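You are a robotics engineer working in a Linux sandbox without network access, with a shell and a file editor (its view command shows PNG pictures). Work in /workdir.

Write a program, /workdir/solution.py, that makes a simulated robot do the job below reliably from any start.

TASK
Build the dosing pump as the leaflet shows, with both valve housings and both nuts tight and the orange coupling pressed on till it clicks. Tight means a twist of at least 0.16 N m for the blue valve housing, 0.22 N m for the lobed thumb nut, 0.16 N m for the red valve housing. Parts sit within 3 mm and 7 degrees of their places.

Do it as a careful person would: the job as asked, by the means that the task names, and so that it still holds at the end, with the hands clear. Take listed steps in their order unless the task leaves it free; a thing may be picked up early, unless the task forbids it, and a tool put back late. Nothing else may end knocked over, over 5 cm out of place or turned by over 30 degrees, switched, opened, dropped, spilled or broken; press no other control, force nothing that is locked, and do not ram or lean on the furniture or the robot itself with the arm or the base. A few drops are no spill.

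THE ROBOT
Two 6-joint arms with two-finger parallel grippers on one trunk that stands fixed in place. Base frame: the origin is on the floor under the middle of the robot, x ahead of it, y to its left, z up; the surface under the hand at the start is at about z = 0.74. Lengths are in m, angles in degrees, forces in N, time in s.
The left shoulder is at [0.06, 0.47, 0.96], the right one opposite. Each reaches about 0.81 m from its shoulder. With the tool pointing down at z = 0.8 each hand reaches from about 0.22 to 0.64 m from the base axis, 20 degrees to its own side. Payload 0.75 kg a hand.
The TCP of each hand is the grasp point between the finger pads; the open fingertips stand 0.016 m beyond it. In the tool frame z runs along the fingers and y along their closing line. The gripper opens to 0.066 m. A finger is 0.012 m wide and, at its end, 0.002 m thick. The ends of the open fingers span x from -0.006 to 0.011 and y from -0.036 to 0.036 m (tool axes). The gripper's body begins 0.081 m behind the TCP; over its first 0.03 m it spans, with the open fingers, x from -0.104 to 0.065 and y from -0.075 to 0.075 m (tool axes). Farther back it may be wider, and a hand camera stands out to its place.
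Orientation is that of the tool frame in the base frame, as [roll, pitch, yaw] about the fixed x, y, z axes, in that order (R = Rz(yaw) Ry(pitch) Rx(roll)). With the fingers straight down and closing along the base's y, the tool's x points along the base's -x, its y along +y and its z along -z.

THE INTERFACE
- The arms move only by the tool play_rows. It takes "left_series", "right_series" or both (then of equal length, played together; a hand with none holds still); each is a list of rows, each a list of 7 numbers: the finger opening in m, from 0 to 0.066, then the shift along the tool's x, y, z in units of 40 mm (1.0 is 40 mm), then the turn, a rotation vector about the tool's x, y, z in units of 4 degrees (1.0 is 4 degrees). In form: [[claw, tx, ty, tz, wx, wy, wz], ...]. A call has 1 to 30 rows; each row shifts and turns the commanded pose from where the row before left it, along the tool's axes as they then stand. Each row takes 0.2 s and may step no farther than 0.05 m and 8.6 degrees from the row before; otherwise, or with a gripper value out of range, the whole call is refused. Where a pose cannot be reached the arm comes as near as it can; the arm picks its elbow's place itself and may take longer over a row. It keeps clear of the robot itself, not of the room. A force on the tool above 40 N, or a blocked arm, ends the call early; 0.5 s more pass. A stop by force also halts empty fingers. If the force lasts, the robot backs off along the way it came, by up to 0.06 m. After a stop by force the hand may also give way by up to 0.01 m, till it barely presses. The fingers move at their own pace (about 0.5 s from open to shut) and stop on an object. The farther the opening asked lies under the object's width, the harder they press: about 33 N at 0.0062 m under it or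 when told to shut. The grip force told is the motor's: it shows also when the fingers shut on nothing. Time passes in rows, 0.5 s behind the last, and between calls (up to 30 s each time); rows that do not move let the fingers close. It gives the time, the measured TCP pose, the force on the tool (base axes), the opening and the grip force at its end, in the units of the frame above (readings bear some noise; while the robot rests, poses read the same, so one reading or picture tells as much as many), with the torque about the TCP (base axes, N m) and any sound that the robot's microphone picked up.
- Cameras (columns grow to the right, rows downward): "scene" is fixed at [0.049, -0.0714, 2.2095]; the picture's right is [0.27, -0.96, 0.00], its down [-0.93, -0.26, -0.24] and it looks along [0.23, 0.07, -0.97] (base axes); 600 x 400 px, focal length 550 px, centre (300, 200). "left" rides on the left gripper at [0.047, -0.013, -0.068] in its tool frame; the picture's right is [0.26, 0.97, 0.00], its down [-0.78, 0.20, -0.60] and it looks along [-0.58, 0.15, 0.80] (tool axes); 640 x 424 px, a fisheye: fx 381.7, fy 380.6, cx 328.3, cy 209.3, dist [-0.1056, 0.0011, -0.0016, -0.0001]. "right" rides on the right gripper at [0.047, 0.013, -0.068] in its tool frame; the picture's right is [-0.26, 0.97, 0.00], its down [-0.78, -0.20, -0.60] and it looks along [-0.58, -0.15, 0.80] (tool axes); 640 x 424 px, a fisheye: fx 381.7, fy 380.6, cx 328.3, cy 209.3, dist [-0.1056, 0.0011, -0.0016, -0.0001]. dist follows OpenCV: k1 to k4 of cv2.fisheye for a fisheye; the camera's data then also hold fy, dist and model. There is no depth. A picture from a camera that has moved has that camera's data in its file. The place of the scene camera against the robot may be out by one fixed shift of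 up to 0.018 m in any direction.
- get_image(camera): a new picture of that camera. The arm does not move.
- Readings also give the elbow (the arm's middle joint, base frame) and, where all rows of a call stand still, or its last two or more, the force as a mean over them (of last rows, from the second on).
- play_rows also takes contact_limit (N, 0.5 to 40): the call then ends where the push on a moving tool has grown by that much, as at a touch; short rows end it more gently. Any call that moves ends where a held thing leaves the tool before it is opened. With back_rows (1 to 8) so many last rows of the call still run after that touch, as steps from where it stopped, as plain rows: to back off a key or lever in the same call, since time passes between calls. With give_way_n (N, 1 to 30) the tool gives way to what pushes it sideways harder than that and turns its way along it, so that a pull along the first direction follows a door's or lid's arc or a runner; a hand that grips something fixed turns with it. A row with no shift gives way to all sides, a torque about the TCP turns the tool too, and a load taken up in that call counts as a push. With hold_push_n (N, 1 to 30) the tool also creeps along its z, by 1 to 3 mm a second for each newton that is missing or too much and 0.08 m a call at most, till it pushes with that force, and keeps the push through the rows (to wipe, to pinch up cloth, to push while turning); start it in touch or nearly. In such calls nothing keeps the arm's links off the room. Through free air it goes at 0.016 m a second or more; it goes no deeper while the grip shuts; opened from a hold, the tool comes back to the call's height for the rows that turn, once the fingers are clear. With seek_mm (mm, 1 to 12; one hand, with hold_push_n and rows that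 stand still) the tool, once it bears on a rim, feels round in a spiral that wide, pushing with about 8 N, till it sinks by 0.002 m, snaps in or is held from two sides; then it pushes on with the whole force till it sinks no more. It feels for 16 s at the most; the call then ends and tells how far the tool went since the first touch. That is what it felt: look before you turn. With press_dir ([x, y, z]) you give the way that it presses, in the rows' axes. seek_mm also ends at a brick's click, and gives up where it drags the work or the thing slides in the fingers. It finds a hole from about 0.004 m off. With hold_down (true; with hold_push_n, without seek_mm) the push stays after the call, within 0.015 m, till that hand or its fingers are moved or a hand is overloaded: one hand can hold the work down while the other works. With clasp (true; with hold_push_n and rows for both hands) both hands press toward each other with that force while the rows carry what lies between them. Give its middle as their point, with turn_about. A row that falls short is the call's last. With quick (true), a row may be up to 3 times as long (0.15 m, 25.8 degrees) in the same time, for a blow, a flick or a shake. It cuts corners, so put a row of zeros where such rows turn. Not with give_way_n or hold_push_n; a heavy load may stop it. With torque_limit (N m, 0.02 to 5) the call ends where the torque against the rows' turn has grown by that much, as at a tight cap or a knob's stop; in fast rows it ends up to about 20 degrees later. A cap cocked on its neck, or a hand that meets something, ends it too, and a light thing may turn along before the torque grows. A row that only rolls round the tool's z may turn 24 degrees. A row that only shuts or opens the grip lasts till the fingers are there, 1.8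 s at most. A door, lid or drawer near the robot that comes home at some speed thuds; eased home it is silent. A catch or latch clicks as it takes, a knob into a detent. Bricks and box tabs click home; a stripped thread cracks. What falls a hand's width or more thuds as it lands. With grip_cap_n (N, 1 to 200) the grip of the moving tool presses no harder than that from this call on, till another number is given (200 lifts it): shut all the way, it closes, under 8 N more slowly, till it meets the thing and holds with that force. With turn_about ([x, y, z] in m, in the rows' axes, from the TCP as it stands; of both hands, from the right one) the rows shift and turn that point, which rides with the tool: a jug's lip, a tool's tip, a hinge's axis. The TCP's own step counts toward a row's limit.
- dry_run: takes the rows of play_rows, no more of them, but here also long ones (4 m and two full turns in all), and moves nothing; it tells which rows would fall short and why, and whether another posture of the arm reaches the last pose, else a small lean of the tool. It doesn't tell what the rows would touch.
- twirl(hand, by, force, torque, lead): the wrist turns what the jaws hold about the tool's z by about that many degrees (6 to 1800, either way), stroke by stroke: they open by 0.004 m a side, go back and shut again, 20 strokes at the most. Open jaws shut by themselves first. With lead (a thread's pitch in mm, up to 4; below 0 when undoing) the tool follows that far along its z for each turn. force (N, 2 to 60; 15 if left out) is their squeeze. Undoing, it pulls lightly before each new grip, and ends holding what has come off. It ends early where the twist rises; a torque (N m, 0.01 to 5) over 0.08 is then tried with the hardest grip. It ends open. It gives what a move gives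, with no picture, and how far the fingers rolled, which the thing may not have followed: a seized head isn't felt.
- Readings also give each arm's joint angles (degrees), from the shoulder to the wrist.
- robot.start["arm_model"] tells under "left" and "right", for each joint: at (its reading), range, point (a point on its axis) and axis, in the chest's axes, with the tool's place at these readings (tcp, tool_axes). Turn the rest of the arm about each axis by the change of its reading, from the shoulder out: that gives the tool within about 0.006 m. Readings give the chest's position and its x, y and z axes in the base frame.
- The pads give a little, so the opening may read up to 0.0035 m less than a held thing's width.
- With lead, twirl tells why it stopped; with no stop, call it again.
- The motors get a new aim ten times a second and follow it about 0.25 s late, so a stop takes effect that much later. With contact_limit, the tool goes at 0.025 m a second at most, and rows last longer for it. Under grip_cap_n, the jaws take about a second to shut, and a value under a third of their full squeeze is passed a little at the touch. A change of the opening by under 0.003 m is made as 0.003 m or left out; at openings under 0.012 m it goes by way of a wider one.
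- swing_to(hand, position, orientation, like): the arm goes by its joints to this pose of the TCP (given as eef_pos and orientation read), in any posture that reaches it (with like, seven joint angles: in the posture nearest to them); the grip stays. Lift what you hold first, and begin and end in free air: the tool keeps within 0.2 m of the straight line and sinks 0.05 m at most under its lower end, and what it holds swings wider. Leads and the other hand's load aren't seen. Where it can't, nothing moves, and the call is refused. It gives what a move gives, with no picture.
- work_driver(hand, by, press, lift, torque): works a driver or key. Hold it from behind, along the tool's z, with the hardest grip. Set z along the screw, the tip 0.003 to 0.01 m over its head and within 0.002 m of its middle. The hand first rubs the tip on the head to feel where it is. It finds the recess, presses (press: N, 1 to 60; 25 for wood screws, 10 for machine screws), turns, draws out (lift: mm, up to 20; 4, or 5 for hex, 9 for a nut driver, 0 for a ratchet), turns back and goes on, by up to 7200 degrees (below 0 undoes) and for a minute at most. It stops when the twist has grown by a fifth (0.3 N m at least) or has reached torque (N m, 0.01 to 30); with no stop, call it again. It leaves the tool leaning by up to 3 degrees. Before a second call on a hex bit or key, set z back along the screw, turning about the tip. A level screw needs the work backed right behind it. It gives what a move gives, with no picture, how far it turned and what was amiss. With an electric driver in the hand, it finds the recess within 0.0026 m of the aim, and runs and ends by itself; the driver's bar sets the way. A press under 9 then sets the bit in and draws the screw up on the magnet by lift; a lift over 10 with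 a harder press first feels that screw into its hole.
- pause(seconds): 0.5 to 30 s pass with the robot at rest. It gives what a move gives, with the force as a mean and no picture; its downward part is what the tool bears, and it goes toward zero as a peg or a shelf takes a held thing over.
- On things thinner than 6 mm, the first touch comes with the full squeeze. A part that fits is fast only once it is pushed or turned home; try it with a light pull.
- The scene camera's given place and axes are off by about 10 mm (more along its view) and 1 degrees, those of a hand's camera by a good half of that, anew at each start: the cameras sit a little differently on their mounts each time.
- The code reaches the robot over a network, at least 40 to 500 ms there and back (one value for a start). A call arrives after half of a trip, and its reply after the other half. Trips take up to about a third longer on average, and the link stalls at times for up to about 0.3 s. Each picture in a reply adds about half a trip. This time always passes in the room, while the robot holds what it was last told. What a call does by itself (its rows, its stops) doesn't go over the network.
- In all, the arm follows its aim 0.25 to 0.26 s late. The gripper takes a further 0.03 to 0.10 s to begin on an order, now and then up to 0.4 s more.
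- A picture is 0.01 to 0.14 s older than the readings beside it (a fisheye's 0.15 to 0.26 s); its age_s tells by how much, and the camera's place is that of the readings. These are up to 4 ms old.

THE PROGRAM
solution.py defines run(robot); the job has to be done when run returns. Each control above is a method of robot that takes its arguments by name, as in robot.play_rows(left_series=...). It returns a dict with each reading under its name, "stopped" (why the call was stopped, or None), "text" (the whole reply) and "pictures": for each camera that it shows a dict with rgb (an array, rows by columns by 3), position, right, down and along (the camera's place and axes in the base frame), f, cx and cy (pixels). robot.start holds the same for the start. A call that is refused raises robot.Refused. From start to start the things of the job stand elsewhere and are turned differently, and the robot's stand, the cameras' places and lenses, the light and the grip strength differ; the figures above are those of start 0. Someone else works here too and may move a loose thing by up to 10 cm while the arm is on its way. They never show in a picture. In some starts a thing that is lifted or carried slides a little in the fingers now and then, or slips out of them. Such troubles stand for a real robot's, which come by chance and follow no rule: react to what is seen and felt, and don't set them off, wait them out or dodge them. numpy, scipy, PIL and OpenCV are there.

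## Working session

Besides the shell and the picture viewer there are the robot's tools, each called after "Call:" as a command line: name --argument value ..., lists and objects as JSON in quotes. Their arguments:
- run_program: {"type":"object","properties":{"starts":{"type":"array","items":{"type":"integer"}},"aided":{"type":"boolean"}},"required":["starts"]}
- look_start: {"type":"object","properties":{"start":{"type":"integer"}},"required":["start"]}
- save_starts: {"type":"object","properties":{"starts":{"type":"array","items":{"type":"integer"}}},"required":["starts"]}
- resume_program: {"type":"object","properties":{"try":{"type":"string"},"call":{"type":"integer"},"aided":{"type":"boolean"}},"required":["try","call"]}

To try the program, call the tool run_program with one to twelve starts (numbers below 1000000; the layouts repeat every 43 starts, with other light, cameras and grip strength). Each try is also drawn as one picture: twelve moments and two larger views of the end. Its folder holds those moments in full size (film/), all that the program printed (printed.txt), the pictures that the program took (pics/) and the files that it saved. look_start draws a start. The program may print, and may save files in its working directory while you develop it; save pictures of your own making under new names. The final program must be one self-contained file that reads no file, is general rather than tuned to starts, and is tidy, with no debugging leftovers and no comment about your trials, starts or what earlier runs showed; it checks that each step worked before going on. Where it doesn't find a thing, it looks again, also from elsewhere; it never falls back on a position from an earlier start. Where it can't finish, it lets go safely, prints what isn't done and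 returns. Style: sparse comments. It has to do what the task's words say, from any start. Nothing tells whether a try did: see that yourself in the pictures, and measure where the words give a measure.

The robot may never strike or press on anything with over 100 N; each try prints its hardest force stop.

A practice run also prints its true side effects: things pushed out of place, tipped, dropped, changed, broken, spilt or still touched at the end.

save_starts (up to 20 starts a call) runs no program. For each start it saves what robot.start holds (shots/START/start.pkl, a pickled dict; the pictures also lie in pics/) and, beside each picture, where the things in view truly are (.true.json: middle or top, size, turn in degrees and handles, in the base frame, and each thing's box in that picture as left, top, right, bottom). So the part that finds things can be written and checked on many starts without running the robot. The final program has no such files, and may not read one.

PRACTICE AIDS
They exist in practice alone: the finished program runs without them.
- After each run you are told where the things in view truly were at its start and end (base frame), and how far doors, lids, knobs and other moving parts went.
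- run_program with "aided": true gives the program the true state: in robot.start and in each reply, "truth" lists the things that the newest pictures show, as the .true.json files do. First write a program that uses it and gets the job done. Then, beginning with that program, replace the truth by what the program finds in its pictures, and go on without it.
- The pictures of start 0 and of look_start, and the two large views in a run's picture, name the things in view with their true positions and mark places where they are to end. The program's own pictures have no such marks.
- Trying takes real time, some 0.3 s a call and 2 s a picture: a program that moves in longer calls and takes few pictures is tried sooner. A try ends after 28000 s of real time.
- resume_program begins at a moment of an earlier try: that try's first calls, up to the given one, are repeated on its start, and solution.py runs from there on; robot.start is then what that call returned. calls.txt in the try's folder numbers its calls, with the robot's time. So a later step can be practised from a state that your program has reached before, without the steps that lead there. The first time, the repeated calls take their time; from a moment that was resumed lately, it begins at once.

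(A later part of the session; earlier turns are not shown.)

```bash
cd /workdir; sed -n 1,330p src/h_job.py
```

```text
# ---------------------------------------------------------------- the job

def note(*a): pass  #D
def snap(*a): pass  #D
def stage(*a): pass  #D
# In the leaflet's order. kind: its places along the base, and the height of its foot where it is let go,
# where the close fit begins, and where it clears all that is below.
PORTS, RODS = (PORT_Y, -PORT_Y), (ROD_Y, -ROD_Y)
STEPS = {'seat': (PORTS, 33, PORT_TOP, PORT_TOP), 'ball': (PORTS, 51, 49.5, 54), 'cage': (PORTS, 49.3, 53.5, 65),
         'blue': ((PORT_Y,), 35, PORT_TOP, 73), 'red': ((-PORT_Y,), 35, PORT_TOP, 73),
         'seal': ((0,), 41.5, 37.5, BOSS_TOP), 'barrel': ((0,), 36, BOSS_TOP, BOSS_TOP),
         'piston': ((0,), BOSS_TOP, 110, 110), 'gland': ((0,), 102.5, 173, 173), 'yoke': ((0,), 118, ROD_TOP, 173),
         'spacer': (RODS, 128, ROD_TOP, ROD_TOP), 'nut': (RODS, 146.3, ROD_TOP, ROD_TOP),
         'sleeve': ((0,), 136.5, 173, 173), 'coupling': ((0,), 166, 173, 173)}
# Where the things end that fall, are screwed or are pressed into place from there.
RESTS = {'ball': 47.5, 'seal': 28, 'blue': 29, 'red': 29, 'nut': 139.3, 'coupling': 161}
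# How far above its place a thing may be let go, where that is more than the errors of measuring.
SLACK = {'piston': 10, 'yoke': 6, 'spacer': 6, 'sleeve': 6}
# The aims of the tries at a close fit, toward the shoulder and across: a push drifts away from the shoulder.
ASIDES = np.array([(0.7, 0), (0.7, 0), (2.1, 0), (1.1, 1.4), (1.1, -1.4), (-0.8, 0.9), (-0.8, -0.9)])
KINDS, FASTENED = list(STEPS), SCREWED + ('coupling',)
PITCH = {'blue': 2.0, 'red': 2.0, 'nut': 1.25}
# Twists as the motors read them, with room for their friction.
NEAR_TIGHT, TIGHT = 0.22, {'blue': 0.44, 'red': 0.44, 'nut': 0.5}
# The first nut stops this short of its spacer, or it would tip the yoke.
FIRST_NUT = 1750 * DEG
# With more edge points than these, one picture is enough to place the base.
SHOWS_WELL = 110


def grips(arm, body):
    width = GRIPS[body.kind][0]
    return arm.opening > max(width - 8, 0.4 * width)


def has_slid(arm):
    """Whether the held thing sits too differently from how it was taken, or no longer shows as it did."""
    slid = gap(*(T @ frame(GRIPS[arm.held.kind][1] * UP) for T in (arm.first_grasp, arm.grasp)))
    return length(slid[:3]) > 7 or length(slid[3:]) > 9 * DEG or (arm.seen < 0.3 and arm.held.kind in SLACK)


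def laden(arm, opening):
    """Points on the hand and on what it holds."""
    return np.vstack([hand_points(opening)] + ([apply(arm.grasp, arm.held.shape.corners)] if arm.held else []))


def turn_since(arm, azimuth):
    return (azimuth - arm.azimuth + 0.5) % (2 * np.pi) - 0.5


class Bench:
    """What stands where, and the looking that keeps this up to date."""

    def __init__(self, robot):
        self.arms = [Arm(robot, name) for name in ('left', 'right')]
        self.loose, self.fitted, self.base = [], [], None
        self.ground = np.full(CELLS, TABLE, np.float32)
        self.origin, self.missed, self.strays, self.taken, self.unsure = None, [], [], [], False

    @property
    def bodies(self):
        return self.loose + self.fitted + [self.base] * (self.base is not None)

    def around(self, *without):
        return [b for b in self.bodies if b not in without]

    def room(self, *without):
        return Room(self.ground, self.around(*without))

    def spot(self, y, z):
        return self.base.pose @ frame((0, y, z))

    def look(self, arm):
        """A picture; things whose places show bare in it are noted as strays."""
        view = arm.look()
        self.last_view = view  #D
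        for body in self.loose:
            if body is not arm.held and body not in self.strays and Patch(view, body).gone:
                note('  STRAY', body.kind, body.middle.round()); snap('stray', view, self.bodies)
                self.strays.append(body)
        return view

    def go(self, arm, T, opening=0):
        """Travels to the tool pose T through free air, with the other arm out of the way."""
        for other in self.arms:
            if other is not arm and abs(other.joints - other.home()).max() > 5 * DEG:
                self.travel(other, other.true_at(other.home()))
        self.travel(arm, T, opening)

    def travel(self, arm, T, opening=0):
        """The fingers take another opening only where they are above all things."""
        def drive(path):
            if path and not arm.drive([q - 0.3 * DEG * SHOULDER for q in path], rest=1):
                raise Trouble('the arm was stopped on its way')

        openings = [arm.opening] + [opening] * (opening not in (0, arm.asked))
        over, down = self.room(arm.held).route(arm, T, np.vstack([laden(arm, each) for each in openings]))
        if len(openings) > 1:
            drive(over)
            arm.grip(opening)
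            drive(down)
        else:
            drive(over + down)

    def survey(self):
        """Calibrates both arms and finds the parts, looking again from elsewhere while some are missing."""
        views = []
        for arm in self.arms:
            arm.drive([arm.home()])
        for variant in range(3):
            for arm in self.arms:
                for T in arm.survey_poses(variant):
                    arm.drive([arm.solve(T)], rest=3)
                    views.append(arm.look())
                arm.drive([arm.home()])
            found = calibrate(self.arms, views)
            note('survey', len(found), [(b.kind, round(b.score, 2)) for b in found if b.score < 0.5])
            if len(found) == sum(count for count, _ in STOCK.values()):
                break
        self.ground = clutter(bare_mat(views), found)
        self.loose = [b for b in found if b.kind != 'base']
        self.base = next((b for b in found if b.kind == 'base'), None)
        if self.base is None:
            raise Trouble('the base is not to be seen')
        self.origin = self.base.pose
        for body in self.loose:
            if is_lying(body.pose):
                other_way = lying(body.kind, apply(body.pose, 25 * UP), heading(-body.pose[:, 2]))
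                ways = Body(body.kind, body.pose), Body(body.kind, other_way)
                body.pose = max(ways, key=lambda way: refine(views, way, self.around(body)) - mat_at_barb(views, way)).pose
            refine(views, body, self.around(body))

    def confirm(self, view, body, span):
        """Fits a thing on the bench to one close picture; tells how well they agree."""
        turns = {'nut': np.arange(-36, 36, 9), 'yoke': np.arange(-6, 7, 2)}.get(body.kind, [0])
        turns = np.arange(-12, 13, 4) if is_lying(body.pose) else np.array(turns)
        doubt = np.array([4, 4, 1.5, 1e-4, 1e-4, 0.2 if len(turns) > 1 else 1e-4])
        support, _, pose = match(view, body, self.bodies, doubt, span, turns * DEG)
        # The steeper the view, the more the bench's height says about the distance.
        ray = unit(body.middle - view.eye)
        body.pose = shifted(pose, ray * ray[2] * (body.pose[2, 3] - pose[2, 3]) / (ray[2] ** 2 + 0.25))
        return support

    def lose(self, body):
        self.missed.append(body)
        self.loose = [b for b in self.loose if b is not body]
        self.strays += [body] * (body not in self.strays)

    def lookouts(self, near):
        """Arms and poses to search from: first about a point, then all over the bench."""
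        arms = sorted(self.arms, key=lambda arm: length(near - arm.shoulder))
        for turn in (0, 60, -60):
            for arm, tilt in product(arms, (0, 15, 30)):
                axes = pointing(heading(near - arm.shoulder) + turn * DEG, tilt * DEG)
                T = frame(np.r_[near[:2], 955] + (70 + 3 * tilt) * unit(axes[:, 0] * [1, 1, 0]), axes)
                if arm.solve(T) is not None:
                    yield arm, T
                    break
        for variant, arm in product(range(2), arms):
            for T in arm.survey_poses(variant):
                yield arm, T

    def watch(self, body, top):
        """Brings an empty hand over a thing that reaches up to top; tells the arm, if one gets there."""
        room, points, options = self.room(), hand_points(OPEN), []
        for arm, azimuth, tilt in product(self.arms, AZIMUTHS, TILTS):
            axes = pointing(azimuth, tilt)
            T = frame(body.middle - axes[:, 2] * (top + 45 - body.middle[2]) / np.cos(tilt), axes)
            options.append((pose_cost(arm, T, room, points, 20) + (tilt / (25 * DEG)) ** 2, arm, T))
        for cost, arm, T in sorted(options, key=front)[:5]:
            if cost < np.inf and not any(arm.held for arm in self.arms):
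                with suppress(Trouble):
                    self.go(arm, T, OPEN)
                    return arm

    def close_views(self, body, known):
        """Up to three pictures of a thing on the bench from close by."""
        arm = self.watch(body, TABLE + max(body.shape.height, 2 * body.shape.radius))
        views = list(self.glances(arm, arm.look(), body, known)) if arm else []
        for view in views:
            view.cover([b for b in known if length(b.middle - view.eye) < length(body.middle - view.eye)])
        return views

    def look_for(self, kind, near, known):
        """Searches for a thing that is not where it was thought to be."""
        def holds_up(body):
            refine(views, body, known)
            return kind not in LEANS or way_up(self.close_views(body, known) or views, body, known) > 0.3

        views = []
        for arm, T in self.lookouts(near):
            try:
                self.go(arm, T, 0 if arm.held else OPEN)
            except Trouble:
                continue
            views.append(arm.look())
            views[-1].cover(known)
            for body in search(views, [kind], known, self.ground, self.missed):
                note('  found', kind, len(views), body.middle.round(), 'score %.2f' % body.score); snap('for', views[-1], known + [body])
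                if len(views) > 1 or body.score > 0.6:
                    first = copy(body)
                    if holds_up(body):
                        return body
                    self.missed += [first, first]
        for body in search(views, [kind], known, self.ground):
            if body.score > 0.55 and holds_up(body):
                return body
        raise Trouble(f'no {NAMES[kind]} is to be seen')

    def move_base(self, pose):
        for body in self.fitted:
            body.pose = pose @ inv(self.base.pose) @ body.pose
        self.base.pose = pose

    def pump(self):
        """The base and the parts that stand firmly on it as one thing, and all the other things."""
        firm = [b for b in self.fitted if b.kind not in ('ball', 'seal', 'nut', 'coupling')]
        level = standing(self.base.pose[:3, 3], heading(self.base.pose[:, 0]))
        return Body('base', level, joined(self.base, firm)), self.around(self.base, *firm)

    def locate(self, view):
        """Follows the base, which may slide; tells by how many edge points it shows, or 0 if that is in doubt."""
        (pump, others), doubt = self.pump(), np.array([3, 3, 0.8, 0.002, 0.002, 0.02])
        support, count, pose = match(view, pump, others, doubt, 11, np.arange(-3, 4) * 1.3 * DEG)
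        if length(gap(pump.pose, pose)[:2]) > 2.8:
            sight = fit([view], pump, doubt / [3, 3, 1, 1, 1, 2], others, (6, 4, 2.5))[0]
            note('  jump', gap(self.base.pose, pose)[:2].round(1), 'support %.2f favour %.2f' % (support, favour(view, pump, others, pump.pose, pose)))
            if length(gap(pump.pose, pose)[:2]) > 2 and favour(view, pump, others, pump.pose, pose) < 0.17:
                support, count, pose = sight.support(pump.pose), min(len(sight.P), SHOWS_WELL), pump.pose
        note('  base support %.2f n %d' % (support, count), gap(self.base.pose, pose)[:3].round(1), 'z %.1f yaw %.1f' % (pose[2, 3] - TABLE, heading(pose[:, 0]) / DEG))
        if support < 0.42 + 12 / (count + 1):
            return 0
        self.move_base(pose)
        return count

    def glances(self, arm, view, body, others):
        """This picture, then two from poses near by at which the most of the thing should show."""
        yield view
        opening, options, used = 0 if arm.held else OPEN, [], [view.tool]
        room, points = self.room(arm.held), laden(arm, opening or arm.opening)
        P = apply(body.pose, body.shape.outline(apply(inv(body.pose), view.eye), 3)[0])
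        for x, y, z, turn in product((-45, 0, 45), (-90, -45, 0, 45, 90), (15, 60), (-30, 0, 30)):
            T = shifted(swung(view.tool, view.tool[:3, 3], turn * DEG), rot_z(arm.azimuth) @ [x, y, z])
            if arm.solve(T) is not None and room.clearance(T, points) >= 12:
                screens = [Body(b.kind, T @ arm.grasp) if b is arm.held else b for b in others]
                options.append((view.moved(T).shows(P, screens).sum() / (150 + length(np.array([x, y, z, turn]))), T))
        for _, T in sorted(options, key=front, reverse=True)[:20]:
            if len(used) < 3 and all(length(gap(T, other)[:3]) > 40 for other in used):
                with suppress(Trouble):
                    self.go(arm, T, opening)
                    used.append(T)
                    yield self.look(arm)

    def find_base(self, arm, view):
        """Makes sure of the base, from aside where it is hidden; tells whether this view was enough."""
        counts = []
        for seen in self.glances(arm, view, *self.pump()):
            counts.append(self.locate(seen))
            snap('base', seen, self.bodies)
            if counts[-1] > SHOWS_WELL:
                break
        if not any(counts):
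            self.strays.append(self.base)
            raise Trouble('the base is not where it was')
        return len(counts) == 1

    def find_strays(self):
        self.taken, self.strays = [], [b for b in self.strays if b not in self.fitted]
        self.loose = [b for b in self.loose if b not in self.strays]
        while self.strays:
            stray = self.strays.pop()
            if stray is self.base:
                pose = self.look_for('base', stray.middle, self.loose).pose
                self.origin = pose @ frame(R=rot_z(np.pi * (pose[:2, 0] @ stray.pose[:2, 0] < 0)))
                self.move_base(self.origin)
            else:
                with suppress(Trouble):
                    self.loose.append(self.look_for(stray.kind, stray.middle, self.bodies))
        # A ball inside the seal is reckoned to lie at its wall, where a finger would push it.
        for seal, ball in product(self.loose, repeat=2):
            off = (ball.middle - seal.middle) * [1, 1, 0]
            if (seal.kind, ball.kind) == ('seal', 'ball') and length(off) < 12:
                ball.pose = standing(seal.middle + 12 * unit(off))

    def gauge(self, view, body):
        """How far above its place a fitted thing shows, and how well its edges agree there."""
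        if body.kind == 'ball':
            probes = Body('ball', body.pose), Body('bore', body.pose)
            ball, bore = (fit([view], b, spread(0.5, 0.05), (), (4, 2.5))[0].support(b.pose) for b in probes)
            note('  gauge ball %.2f bore %.2f' % (ball, bore))
            return 0, ball * (bore < min(0.76, ball + 0.22))
        found = []
        for rise in (0, 2, -2, 4, 6, 8, 11, 14, 17, 20):
            probe = Body(body.kind, shifted(body.pose, rise * UP))
            doubt = np.array([0.5, 0.5, 1.5, 0.002, 0.002, 0.1])
            sight = fit([view], probe, doubt, self.around(body), (6, 4, 2.5))[0]
            found.append((sight.support(probe.pose) - 0.004 * rise, probe.pose))
        support, pose = max(found, key=lambda f: f[0])
        note('  gauge', body.kind, 'support %.2f' % support, gap(body.pose, pose)[:3].round(1), 'z %.1f' % (pose[2, 3] - self.base.pose[2, 3]), 'own %.2f' % Patch(view, body).own)
        return pose[2, 3] - body.pose[2, 3], support


class Job(Bench):
    def __init__(self, robot):
        super().__init__(robot)
        self.todo = {kind: list(step[0]) for kind, step in STEPS.items()}

    # Taking and carrying

    def get_round(self, body, move, opening):
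        """Brings the open fingers round a thing on the bench."""
        arm = move.arm
        for tries_left in (2, 1, 0):
            self.go(arm, shifted(plain(body) @ move.grip, hover(body.kind, body.pose) * UP), opening)
            view, was = self.look(arm), body.pose
            support, score = self.confirm(view, body, 7 if body.kind == 'piston' else 12), Patch(view, body).score
            settled = length(gap(was, body.pose)[:2]) < 6
            note('  look', body.kind, 'support %.2f' % support, 'patch %.2f' % score, gap(was, body.pose)[:2].round(1), 'tilt %.0f' % (arm.tilt / DEG), (arm.joints / DEG).round())
            if support < np.interp(score, (0, 0.2, 0.6), (0.5, 0.36, 0.25)) or not (settled or tries_left):
                snap('gone', view, self.bodies)
                self.lose(body)
                raise Trouble(f'the {NAMES[body.kind]} is no longer there')
            if settled:
                break
        goal = plain(body) @ move.grip
        body.tried.append((arm, goal[:3, :3]))
        arm.approach(goal, move.pad)
        if length(gap(arm.pose, goal)[:3]) > 5:
            raise Trouble(f'the fingers did not get round the {NAMES[body.kind]}')
```

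```bash
cd /workdir; sed -n 330,640p src/h_job.py
```

```text
    def pick(self, body, move):
        arm = move.arm
        self.get_round(body, move, opening_for(body.kind, body.pose))
        arm.grip(0, grip_cap_n=GRIPS[body.kind][2])
        view = self.look(arm)
        was = body.pose  #D
        self.confirm(view, body, 3)
        arm.traced = Traced(view, body, self.around(body))
        arm.hold(body, view.tool)
        arm.first_grasp = arm.grasp
        note('  shut %.1f' % arm.opening, arm.reply[arm.name + '_gripper_force'], gap(was, body.pose)[:2].round(1), apply(arm.grasp, [0, 0, GRIPS[body.kind][1]]).round(1))
        snap('shut', view, self.bodies)
        arm.rise(25)
        self.check_hold(arm)

    def check_hold(self, arm):
        """Finds how the held thing sits in the fingers now."""
        view, body = self.look(arm), arm.held
        if not grips(arm, body):
            snap('lost', view, self.bodies)
            raise Trouble(f'the {NAMES[body.kind]} is not in the fingers')
        hinge = frame(apply(view.tool, pad(body.kind)), rot_z(arm.azimuth) @ rot([np.arcsin(view.tool[2, 1]), 0, 0]))
        most = body.shape.height - GRIPS[body.kind][1] + 4
        arm.seen, body.pose = track(view, Body(body.kind, body.pose, arm.traced), self.around(body), hinge, most)
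        d = gap(arm.grasp, inv(view.tool) @ body.pose)  #D
        note('  hold %.1f' % arm.opening, 'n', len(arm.traced.P), 'support %.2f' % arm.seen, d[:3].round(1), (d[3:] / DEG).round(1), 'est lean %.1f foot' % (lean(body.pose) / DEG), body.pose[:3, 3].round(1))
        if length(d[:3]) > 1.5 or arm.seen < 0.5: snap('slid', view, self.bodies)  #D
        arm.hold(body, view.tool)
        return view

    def let_go(self, arm, body):
        arm.held = None
        arm.relax()
        arm.grip(max(GRIPS[body.kind][0], arm.opening * (arm.asked == 0)) + 9)

    def goal(self, arm, site):
        """The thing's pose at the site that suits the hand's grip on it, and how far short of it the fingers get."""
        for short in (0, 1.5, 3, 4.5, 6):
            cost, spin = site.best(arm, shifted(inv(arm.grasp), short * site.pose[2, :3]))
            if cost < np.inf:
                return site.pose @ frame(R=rot_z(spin)), short
        raise Trouble(f'the {NAMES[arm.held.kind]} sits badly in the fingers')

    def set_down(self, arm, site):
        """Stands the held thing on the bench; the third place that stops it short is taken as it is."""
        body, (goal, _), last = arm.held, self.goal(arm, site), len(self.taken) > 1
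        self.go(arm, shifted(goal, 25 * UP) @ inv(arm.grasp))
        view, there = self.check_hold(arm), Body(body.kind, goal)
        P = np.vstack([at_height(ring(r) + there.middle[:2], TABLE) for r in np.arange(6, body.shape.radius + 14, 4)])
        bare = view.pick(view.colour['mat'], view.project(P[view.shows(P, self.bodies)]))
        note('  bare %.2f of %d' % (bare.mean() if len(bare) else -1, len(bare)))
        if last or (~bare).sum() < 0.2 * len(bare) + 8:
            arm.approach(shifted(goal, UP) @ inv(arm.grasp), arm.grasp[:3, 3], 2.5)
            arm.press(1, rows=3)
        note('  touch', where(self, arm, goal))
        off = gap(goal, arm.pose @ arm.grasp)[:3]
        if off[2] > 6 and not last:
            snap('taken', view, self.bodies)
            self.taken.append(there)
            arm.rise(25)
            raise Trouble(f'the place for the {NAMES[body.kind]} is not free')
        body.pose = shifted(goal, off * [1, 1, 0])
        self.let_go(arm, body)
        arm.rise(hover(body.kind, body.pose))
        if off[2] > 6:
            self.lose(body)
            raise Trouble(f'the {NAMES[body.kind]} does not stand')

    def put_back(self, arm):
        body = arm.held
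        room = Room(self.ground, self.around(body) + self.taken)
        for site in sum(open_sites(room, body, body.middle, [arm.side]), []):
            if site.best(arm, shifted(inv(arm.grasp), 4 * site.pose[2, :3]))[0] < 30:
                return self.set_down(arm, site)
        raise Trouble(f'no room to put the {NAMES[body.kind]} down')

    def grip_on(self, arms, handles, *without):
        """The grip that suits these places of a handle, once loose things are out of the hand's way."""
        for _ in range(4):
            sites = [self.start(handle, self.room(*without)) for handle in handles]
            if not any(self.unblock(site, without, lambda site: site.ease(arms)) for site in sites):
                break
        move = Move(arms, sites[0], sites[-1])
        if move.cost == np.inf:
            raise Trouble('no grip to drag with')
        return move

    def haul(self, arm, handle, shift):
        """Drags the handle that the fingers stand round, and lets go; tells how far it went."""
        arm.grip(0, grip_cap_n=GRIPS[handle.kind][2])
        start = arm.pose
        if grips(arm, handle):
            arm.tow(shift)
        moved = gap(start, arm.pose)[:3] * [1, 1, 0]
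        note('DRAG', handle.kind, shift.round(), arm.name, arm.opening, gap(start, arm.pose)[:3].round(1), arm.force)
        self.let_go(arm, handle)
        arm.rise(30)
        return moved

    def haulers(self, shift):
        """The arms that can drag the heavy base this way; their first joints are too weak to take it sideways."""
        site = self.start(Body('boss', self.spot(0, DECK)), self.room(*self.loose))
        return [arm for arm in self.arms
                if abs(cross(self.base.middle - arm.shoulder, unit(shift))[2]) < 330 and site.ease([arm]) < np.inf]

    def drag_base(self, shift):
        boss = Body('boss', self.spot(0, DECK))
        move = self.grip_on(self.haulers(shift), [boss])
        arm = move.arm
        for _ in range(2):
            self.go(arm, shifted(self.spot(0, DECK) @ move.grip, 30 * UP), GRIPS['boss'][0] + 16)
            if self.find_base(arm, self.look(arm)):
                break
        arm.approach(self.spot(0, DECK) @ move.grip, move.pad)
        self.move_base(shifted(self.base.pose, self.haul(arm, boss, shift + 4 * UP)))
        self.find_base(arm, self.look(arm))

    def drag_yoke(self, yoke, shift):
        """Drags the yoke by the web between its hole and one of its ends, half the way if no grip suits the whole."""
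        def ends(y, part):
            return [Body('web', shifted(yoke.pose @ frame((0, y, 0)), t * shift)) for t in (0, part)]

        def costs(way):
            rooms = self.room(yoke), self.room(*self.loose)
            return [Move(self.arms, *(self.start(web, room) for web in ends(*way))).cost - 16 * way[1] for room in rooms]

        webs = ends(*min(product((WEB_Y, -WEB_Y), (1, 0.5)), key=costs))
        move = self.grip_on(self.arms, webs, yoke)
        move.grip = inv(yoke.pose) @ webs[0].pose @ move.grip
        self.get_round(yoke, move, OPEN)
        yoke.pose, yoke.tried = shifted(yoke.pose, self.haul(move.arm, webs[0], webs[1].middle - webs[0].middle)), []

    # Choosing what to take, and making room

    def foreseen(self, kind):
        """The parts on the base as they will be when the things of this kind have been fitted."""
        return [Body(k, self.spot(y, STEPS[k][1])) for k in KINDS[:KINDS.index(kind) + 1] for y in self.todo[k]]

    def site(self, kind, y, room):
        _, home, _, clear = STEPS[kind]
        return Site(kind, self.spot(y, home), room, clear - home)

    def start(self, body, room):
        return Site(body.kind, plain(body), room, shunned=body.tried)

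    def ease(self, body, others):
        return self.start(body, Room(self.ground, others)).ease(self.arms)

    def ease_at(self, body, kind):
        """How hard the thing will be to get at during the step for this kind."""
        waiting = [b for b in self.loose if b is not body and KINDS.index(b.kind) >= KINDS.index(kind)]
        return self.ease(body, waiting + self.around(*self.loose) + self.foreseen(kind))

    def relay(self, body, move):
        note('RELAY', body.kind, move.arm.name, 'cost %.1f' % move.cost, 'at', body.middle.round(), 'to', move.site.pose[:3, 3].round(), 'lean %.0f' % (lean(move.site.pose) / DEG))
        self.pick(body, move)
        self.set_down(move.arm, move.site)
        body.tried = []

    def stow(self, body, *shunned):
        """Moves a thing to an open place, neither before the base nor by the shunned; tells whether there was a way."""
        goal = self.site(body.kind, STEPS[body.kind][0][0], self.room(*self.loose, *self.fitted))
        kept_free = [Body('base', self.origin @ frame((-x, 0, 0))) for x in (0, 60, 120)]
        room = Room(self.ground, self.bodies + self.foreseen(body.kind) + kept_free + list(shunned))
        move = first_move(self.arms, body, self.start(body, self.room(body)), goal, room, False)
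        if move:
            self.relay(body, move)
        return move is not None

    def unblock(self, site, without, measure=None, spared=()):
        """Moves the loose thing that is most in the hand's way at a site, or one that blocks that; tells whether it did."""
        def cost(*gone):
            there = site.among(self.room(*without, *gone))
            return measure(there) if measure else there.ease(self.arms)

        now, spared = cost(), (*without, *spared)
        if now < 13 or not (least := cost(*self.loose)) < now - 4:
            return False
        near = sorted((b for b in self.loose if b not in spared), key=lambda b: length(b.middle - site.pose[:3, 3]))[:6]
        effects = {b: (cost(b), -cost(*(other for other in self.loose if other is not b))) for b in near}
        culprits = [b for b in sorted(near, key=effects.get) if effects[b][0] < now - 1 or -effects[b][1] > least + 1][:3]
        return (any(self.stow(b) for b in culprits)
                or any(self.unblock(self.start(b, self.room(b)), [b], spared=spared) for b in culprits))

    def drags(self, dragged, body):
        """Shifts of the base or the yoke to let the hand get at a thing, with their costs, ways and what is in those."""
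        firm = Room(self.ground, [b for b in (self.base, body) if b is not dragged])
        for size, angle in product((20, 35, 50, 65), np.arange(90, 450 if dragged is body else 271, 22.5) * DEG):
            shift = size * rot_z(angle)[:, 0]
            way = [Body(dragged.kind, shifted(dragged.pose, t * shift)) for t in (0.5, 1)]
            if firm.meets(way) or (dragged is self.base and not self.haulers(shift)):
                continue
            if dragged is body:
                ease = max(self.ease(there, self.around(*self.loose)) for there in way)
                way += [Body('web', there.pose @ frame((0, y, 0))) for there in way for y in (WEB_Y, -WEB_Y)]
            else:
                ease = self.ease(body, way[1:] + self.fitted)
            swept = Room(np.zeros_like(self.ground), way)
            blockers = [b for b in self.loose if b is not body and swept.meets([b])]
            yield ease + size / 20 + 3 * len(blockers), shift, way, blockers

    def make_way(self, body):
        """Moves a neighbour that keeps the hand from a thing, or else drags the bare base or the yoke aside."""
        if self.ease(body, self.around(*self.loose)) < np.inf:
            return self.unblock(self.start(body, self.room(body)), [body])
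        for dragged in [self.base] * bool(self.todo['seal']) + [body] * (body.kind == 'yoke'):
            cost, shift, way, blockers = min(self.drags(dragged, body), key=front, default=(np.inf, None, None, None))
            if cost < np.inf and all(self.stow(b, *way) for b in blockers):
                if dragged is body:
                    self.drag_yoke(body, shift)
                else:
                    self.drag_base(shift)
                    self.stow(body)
                return True
        return False

    def clear_ahead(self, kind):
        """Moves the parts to open places that would be hard to get at once the pump has grown by this step."""
        for body in list(self.loose):
            for _ in range(3):
                if self.ease_at(body, body.kind) < 13:
                    break
                now = self.ease(body, self.around(body))
                if any(self.ease_at(body, k) < now - 1 for k in KINDS[KINDS.index(kind):KINDS.index(body.kind) + 1]):
                    break
                if self.stow(body) or now < np.inf or not self.make_way(body):
                    break
        back = gap(self.base.pose, self.origin)[:3] * [1, 1, 0]
        if length(back) > 36 and self.todo['seal'] and self.haulers(back):
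            self.drag_base(back - 25 * unit(back))

    def fetch(self, kind):
        """Picks up a thing of this kind, handing it across the bench if need be; tells the move and its place."""
        places = self.todo[kind]
        for _ in range(8):
            if not any(b.kind == kind for b in self.loose):
                self.loose.append(self.look_for(kind, self.base.middle, self.bodies))
            stock = [b for b in self.loose if b.kind == kind]
            starts, sites = [self.start(b, self.room(b)) for b in stock], [self.site(kind, y, self.room(*stock)) for y in places]
            cost = np.array([[min(Move(self.arms, start, site).cost, 25) for site in sites] for start in starts])
            i, j = min(zip(*linear_sum_assignment(cost)), key=lambda pair: cost[pair])
            body = stock[i]
            if cost[i, j] > 14 and self.unblock(sites[j], [body]):
                continue
            move = first_move(self.arms, body, starts[i], sites[j], self.room(body))
            if move is None:
                if not (self.make_way(body) or self.unblock(sites[j], [body], lambda site: site.scarcity(self.arms))):
                    break
            elif move.site is sites[j]:
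                note('MOVE', kind, move.arm.name, 'cost %.1f' % move.cost, 'at', body.middle.round(), 'to', move.site.pose[:3, 3].round())
                self.pick(body, move)
                return move, places[j]
            else:
                self.relay(body, move)
        raise Trouble(f'no way to bring the {NAMES[kind]} to its place')

    # Fitting

    def insert(self, arm, place, short):
        """Lowers the held thing into its place on the base, and starts its thread if it has one."""
        kind = arm.held.kind
        _, home, entry, clear = STEPS[kind]

        def aim(z, aside=(0, 0)):
            T = self.base.pose @ place
            return shifted(T, rot_z(heading(arm.shoulder - T[:3, 3])) @ np.r_[aside, z - home])

        top = clear + 16
        self.go(arm, aim(top) @ inv(arm.grasp))
        for aside in ASIDES[:7 if kind in SCREWED else 1 if kind == 'cage' else 5] * (entry >= home):
            view, before = self.check_hold(arm), self.base.pose
            if not self.find_base(arm, view) or length(gap(before, self.base.pose)[:2]) > 8:
                self.go(arm, aim(top) @ inv(arm.grasp))
                self.check_hold(arm)
            if has_slid(arm):
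                raise Trouble(f'the {NAMES[kind]} has slid in the fingers')
            for z in sorted({clear, entry}, reverse=True):
                if z < top:
                    arm.approach(aim(z + 2 + short * (z < home), aside) @ inv(arm.grasp), arm.grasp[:3, 3], 0.8)
                    note('  at', where(self, arm, self.base.pose @ place))
            if not grips(arm, arm.held):
                raise Trouble(f'the {NAMES[kind]} is not in the fingers')
            if entry >= home and not self.lower(arm, aim(home + short, aside), entry - home - short):
                arm.rise(max(entry + 12 - self.level(arm), 12))
                top = self.level(arm) + 4
            elif kind not in SCREWED or self.start_thread(arm, aim(home)):
                return
            else:
                top = clear + 16
                arm.rise(top - self.level(arm))
                self.go(arm, aim(top) @ inv(arm.grasp))
        raise Trouble(f'the {NAMES[kind]} does not go in')

    def level(self, arm):
        return (arm.pose @ arm.grasp)[2, 3] - self.base.pose[2, 3]

    def lower(self, arm, goal, depth):
        """Pushes lightly down and feels for the way in at a rim; tells whether the thing is in far enough to be let go."""
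        def off():
            return gap(goal, arm.pose @ arm.grasp)

        def upright():
            self.check_hold(arm)
            snap('in', self.last_view, self.bodies)
            return length(off()[3:5]) < 10 * DEG and (arm.seen > 0.4 or kind not in SLACK)

        kind = arm.held.kind
        # Feeling round would tip a nut, or the seat under a cage; a cage drops into place by itself.
        seeks, slack = {'nut': (0, 3), 'cage': (0, 5)}.get(kind, (2, SLACK.get(kind, np.clip(depth / 3, 1.6, 2.5))))
        while True:
```

```bash
cd /workdir; sed -n 640,910p src/h_job.py
```

```text
        while True:
            before = off()[2]
            arm.press(3, rows=int(np.clip(before / 3 + 4, 4, 16)))
            note('  press', where(self, arm, goal))
            stuck = off()[2] > max(slack, before - 3)
            if stuck and not seeks:
                return off()[2] < depth - 10 and upright()
            if stuck:
                arm.press(4, seek_mm=3)
                note('  seek', where(self, arm, goal))
                seeks, slack = seeks - 1, max(slack, min(0.75 * depth, 2.8))
            if length(off()[:2]) > (3.3 if kind == 'nut' else 4.5 if off()[2] > depth - 4 else 8):
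                return off()[2] < depth - 10 and upright()
            if (stuck or off()[2] <= slack) and not upright():
                return False
            if off()[2] <= slack:
                return True

    def stroke(self, arm, body, angle, near):
        """Turns the gripped thing on, in small steps once it is near tight; tells the greatest twist."""
        first, start, twist, tight = arm.pose, arm.azimuth, 0.0, TIGHT[body.kind]
        if not near:
            options = dict(hold_push_n=3, press_dir=arm.down().tolist()) if body.turned < 400 * DEG else {}
            done = arm.swing(body.middle, -angle, rest=2, torque_limit=0.25, **options)
            twist = arm.moment[2] if done else max(arm.moment[2], 0.25)
            note('  stroke %.0f' % (turn_since(arm, start) / DEG), arm.force, arm.moment, '%.1f' % arm.opening)
        if near or twist > NEAR_TIGHT:
            arm.grip(0, grip_cap_n=200)
            twist, slack = 0.0, 0
            while twist < tight and turn_since(arm, start) < angle - 3 * DEG and slack < 8:
                if not arm.swing(body.middle, -5 * DEG, first, rest=2):
                    break
                twist, slack = max(twist, arm.moment[2]), (slack + 1) * (arm.moment[2] < 0.15)
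                note('  tighten %.1f' % (turn_since(arm, start) / DEG), arm.force, arm.moment, '%.1f' % arm.opening, (gap(swung(first, body.middle, -turn_since(arm, start)), arm.pose) / [1, 1, 1, DEG, DEG, DEG]).round(1))
            twist *= slack < 8
        body.turned += turn_since(arm, start)
        height = max(STEPS[body.kind][1] - PITCH[body.kind] * body.turned / (2 * np.pi), RESTS[body.kind])
        body.pose = frame(np.r_[body.pose[:2, 3], self.base.pose[2, 3] + height], body.pose[:3, :3])
        return twist

    def get_over(self, body):
        """Brings a hand over a thing that is to be turned; tells the stroke and the azimuth at which the hand is."""
        for arm, tilt, start, angle in strokes(self.arms, body, self.room(body))[:5]:
            for azimuth in start - np.arange(0, angle - 10 * DEG, 10 * DEG):
                with suppress(Trouble):
                    above = shifted(grasp_pose(body, azimuth, tilt), hover(body.kind, body.pose) * UP)
                    self.go(arm, above, GRIPS[body.kind][0] + 9)
                    return arm, tilt, start, angle, azimuth
        raise Trouble(f'no way to get at the {NAMES[body.kind]}')

    def screw(self, body, most=np.inf, near=False):
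        """Turns a thing that sits on its thread until it is tight, or has had the most turn that it is to get."""
        squeeze, rise = GRIPS[body.kind][2], hover(body.kind, body.pose)
        arm, tilt, start, angle, azimuth = self.get_over(body)
        note('  strokes', arm.name, tilt / DEG, start / DEG, angle / DEG)
        body.tight, limit = False, min(most, body.turned + 3200 * DEG)
        for _ in range(150):
            if body.turned > limit - 20 * DEG:
                break
            view = self.look(arm)
            snap('tw', view, self.bodies)
            if not self.locate(view) or abs(turn_since(arm, azimuth)) > 20 * DEG:
                note('  ANEW')
                arm.rise(rise)
                self.find_base(arm, self.look(arm))
                arm, tilt, start, angle, azimuth = self.get_over(body)
            goal = grasp_pose(body, azimuth, tilt)
            for _ in range(3):
                arm.approach(goal, pad(body.kind), 1.4)
                if length(gap(arm.pose, goal)[:3]) < 5:
                    arm.grip(0, grip_cap_n=squeeze)
                    break
                arm.relax()
                arm.rise(10)
            if arm.asked > 0 or not grips(arm, body):
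                self.let_go(arm, body)
                arm.rise(rise)
                self.inspect(arm, body)
                raise Trouble(f'the fingers did not get round the {NAMES[body.kind]}')
            twist = self.stroke(arm, body, min(angle + azimuth - start, limit - body.turned), near)
            self.let_go(arm, body)
            near, body.tight, azimuth = twist > NEAR_TIGHT, twist >= TIGHT[body.kind], start
            if body.tight:
                break
            arm.swing(body.middle, turn_since(arm, start))
        note('  tight', body.tight, 'after %.0f' % (body.turned / DEG))
        arm.rise(rise)
        self.inspect(arm, body)
        if not body.tight and limit < most:
            raise Trouble(f'the {NAMES[body.kind]} does not get tight')

    def fasten(self, kind):
        """Clicks the coupling on, or tightens; the nuts in turn, until neither gives any more."""
        bodies = [b for b in self.fitted if b.kind == kind]
        if kind == 'coupling':
            return self.click(bodies[0])
        if kind == 'nut' and bodies[0].turned < FIRST_NUT - 30 * DEG and not bodies[0].tight:
            self.screw(bodies[0], FIRST_NUT)
        for k in range(6 * (not self.todo[kind])):
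            body = bodies[-1 - k % len(bodies)]
            before = body.turned
            self.screw(body, near=body.tight)
            if len(bodies) == 1 or (k > 0 and body.turned - before < 90 * DEG):
                return

    def click(self, body):
        """Presses ever harder; as the robot stops at 40 N, later tries add the last newtons in one short shove."""
        arm, way = best_press(self.arms, body, self.room(body))
        note('  click', arm.name, np.array(way) / DEG)
        for gentle, speed in ((37, 12), (28, 12), (28, 18), (24, 24)):
            self.go(arm, shifted(press_pose(body, *way), 18 * UP))
            self.locate(self.look(arm))
            arm.grip(0, grip_cap_n=200)
            arm.approach(shifted(press_pose(body, *way), 1.5 * UP), TIP, 0.8)
            start = apply(arm.pose, TIP)
            for force in [f for f in (5, 8, 12, 16, 20, 24, 28, 31, 34, 37) if f <= gentle] + [50, 60]:
                done = arm.bear(force, TIP, speed)
                note('  click', force, (apply(arm.pose, TIP) - start).round(1), arm.force, (arm.lag / DEG))
                body.tight = any(sound in arm.reply['text'] for sound in ('snap', 'click'))
                if body.tight or not done or length(apply(arm.pose, TIP) - start) > 11:
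                    break
            arm.command([arm.joints])
            arm.rise(20)
            arm.grip(OPEN)
            if body.tight:
                body.pose = self.spot(0, RESTS['coupling'])
            self.inspect(arm, body)
            if body.tight:
                return
        raise Trouble('the coupling does not click')

    def inspect(self, arm, body):
        """Makes sure that a thing is in its place, from aside too if the first look leaves doubt."""
        high = []
        for view in self.glances(arm, self.look(arm), body, self.around(body)):
            self.locate(view)
            (rise, support), own = self.gauge(view, body), Patch(view, body).own
            snap('done', view, self.bodies)
            if rise > 3.5 and body.kind not in FASTENED + ('seal',):
                high += [rise] * bool(support > 0.45 and own > 0.2)
            elif own > (0.15 if body.kind == 'seal' or support > 0.4 else 1 if STOCK[body.kind][1] in ('pale', 'clear') else 0.5):
                return
        self.fitted.remove(body)
        self.todo[body.kind].append(self.place_of(body))
        if high:
            self.loose.append(Body(body.kind, shifted(body.pose, np.median(high) * UP)))
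        else:
            self.lose(body)
            self.unsure = True
        raise Trouble(f'the {NAMES[body.kind]} is not in its place')

    def place_of(self, body):
        return min(STEPS[body.kind][0], key=lambda y: length(self.spot(y, 0)[:3, 3] - body.middle))

    def review(self):
        """Makes sure of the uppermost thing at each place on the base, as a mishap may have knocked it off."""
        for body in {self.place_of(body): body for body in self.fitted}.values():
            if body.kind not in FASTENED and all(length((b.middle - body.middle)[:2]) > 25 for b in self.loose):
                if arm := self.watch(body, body.pose[2, 3] + body.shape.height):
                    self.inspect(arm, body)
        self.unsure = False

    def start_thread(self, arm, goal):
        """Gives the held thing its first turn and tells whether it has caught; a nut is tried with a light pull."""
        body = arm.held
        body.pose, body.turned = goal, 0.0
        self.stroke(arm, body, first_stroke(arm, body, self.room(body)), False)
        note('  started', where(self, arm, goal))
        level = self.level(arm)
        if body.kind == 'nut':
            arm.press(-3, rows=12)
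            note('  tug', where(self, arm, goal))
        return self.level(arm) < level + 4

    def install(self, kind):
        move, y = self.fetch(kind)
        arm, body = move.arm, move.arm.held
        goal, short = self.goal(arm, move.site)
        place = inv(self.base.pose) @ goal
        note('  short', short)
        try:
            self.insert(arm, place, short)
        except Trouble:
            # A thing that slips out of the fingers right over its place may fall into it.
            arm.grip(0, rows=4)
            if grips(arm, body) or length(gap(self.base.pose @ place, arm.pose @ arm.grasp)[:2]) > 30:
                raise
            note('  FELL over its place')
        body.pose = self.spot(y, RESTS[kind]) if kind in ('ball', 'seal') else self.base.pose @ place
        self.loose.remove(body)
        self.fitted.append(body)
        self.todo[kind].remove(y)
        self.let_go(arm, body)
        arm.rise(hover(kind, body.pose))
        self.inspect(arm, body)

    def recover(self):
        """Frees the hands after a step has failed; what they still hold goes back on the bench."""
        for arm in self.arms:
            if "robot's body" in arm.reply['text']:
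                arm.rows([arm.read, shifted(arm.read, [12, 0, 30])])
            body = arm.held
            if body:
                self.unsure = True
                arm.grip(0, rows=4)
                body.pose = arm.pose @ arm.grasp
                if grips(arm, body):
                    self.put_back(arm)
                else:
                    arm.held = None
                    self.lose(body)
            if arm.asked == 0:
                arm.relax()
                arm.grip(arm.opening + 9)
                arm.rise(30)

    def unfinished(self, kind):
        return bool(self.todo[kind]) or (kind in FASTENED and not all(b.tight for b in self.fitted if b.kind == kind))

    def progress(self):
        return sum(1 + body.turned // (2 * np.pi) for body in self.fitted)

    def build(self):
        failures = best = 0
        while kind := next(filter(self.unfinished, KINDS), None):
            try:
                self.recover()
                if self.unsure:
                    self.review()
                self.find_strays()
                if self.todo[kind]:
                    self.clear_ahead(kind)
                    self.install(kind)
                if kind in FASTENED:
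                    self.fasten(kind)
                if not self.unfinished(kind):
                    print(f'Done: {NAMES[kind]}.')
                    stage(self, kind)
            except Trouble as trouble:
                print(f'Trouble: {trouble}.')
                note('TROUBLE', trouble)
                failures, best = 1 + failures * (self.progress() <= best), max(best, self.progress())
                if failures > 6 or 'to be seen' in str(trouble):
                    raise

    def withdraw(self):
        for _ in range(3):
            try:
                self.recover()
            except Trouble as trouble:
                print(f'While clearing up: {trouble}.')
        for arm in self.arms:
            try:
                self.travel(arm, arm.true_at(arm.home()))
            except Trouble:
                arm.rise(80)


def run(robot):
    job = Job(robot)
    try:
        job.survey()
        stage(job, 'survey')
        job.build()
        print('The pump is built.')
    except Trouble as trouble:
        print(f'Stopped: {trouble}. Not done:', ', '.join(NAMES[kind] for kind in STEPS if job.unfinished(kind)))
    finally:
        job.withdraw()
```

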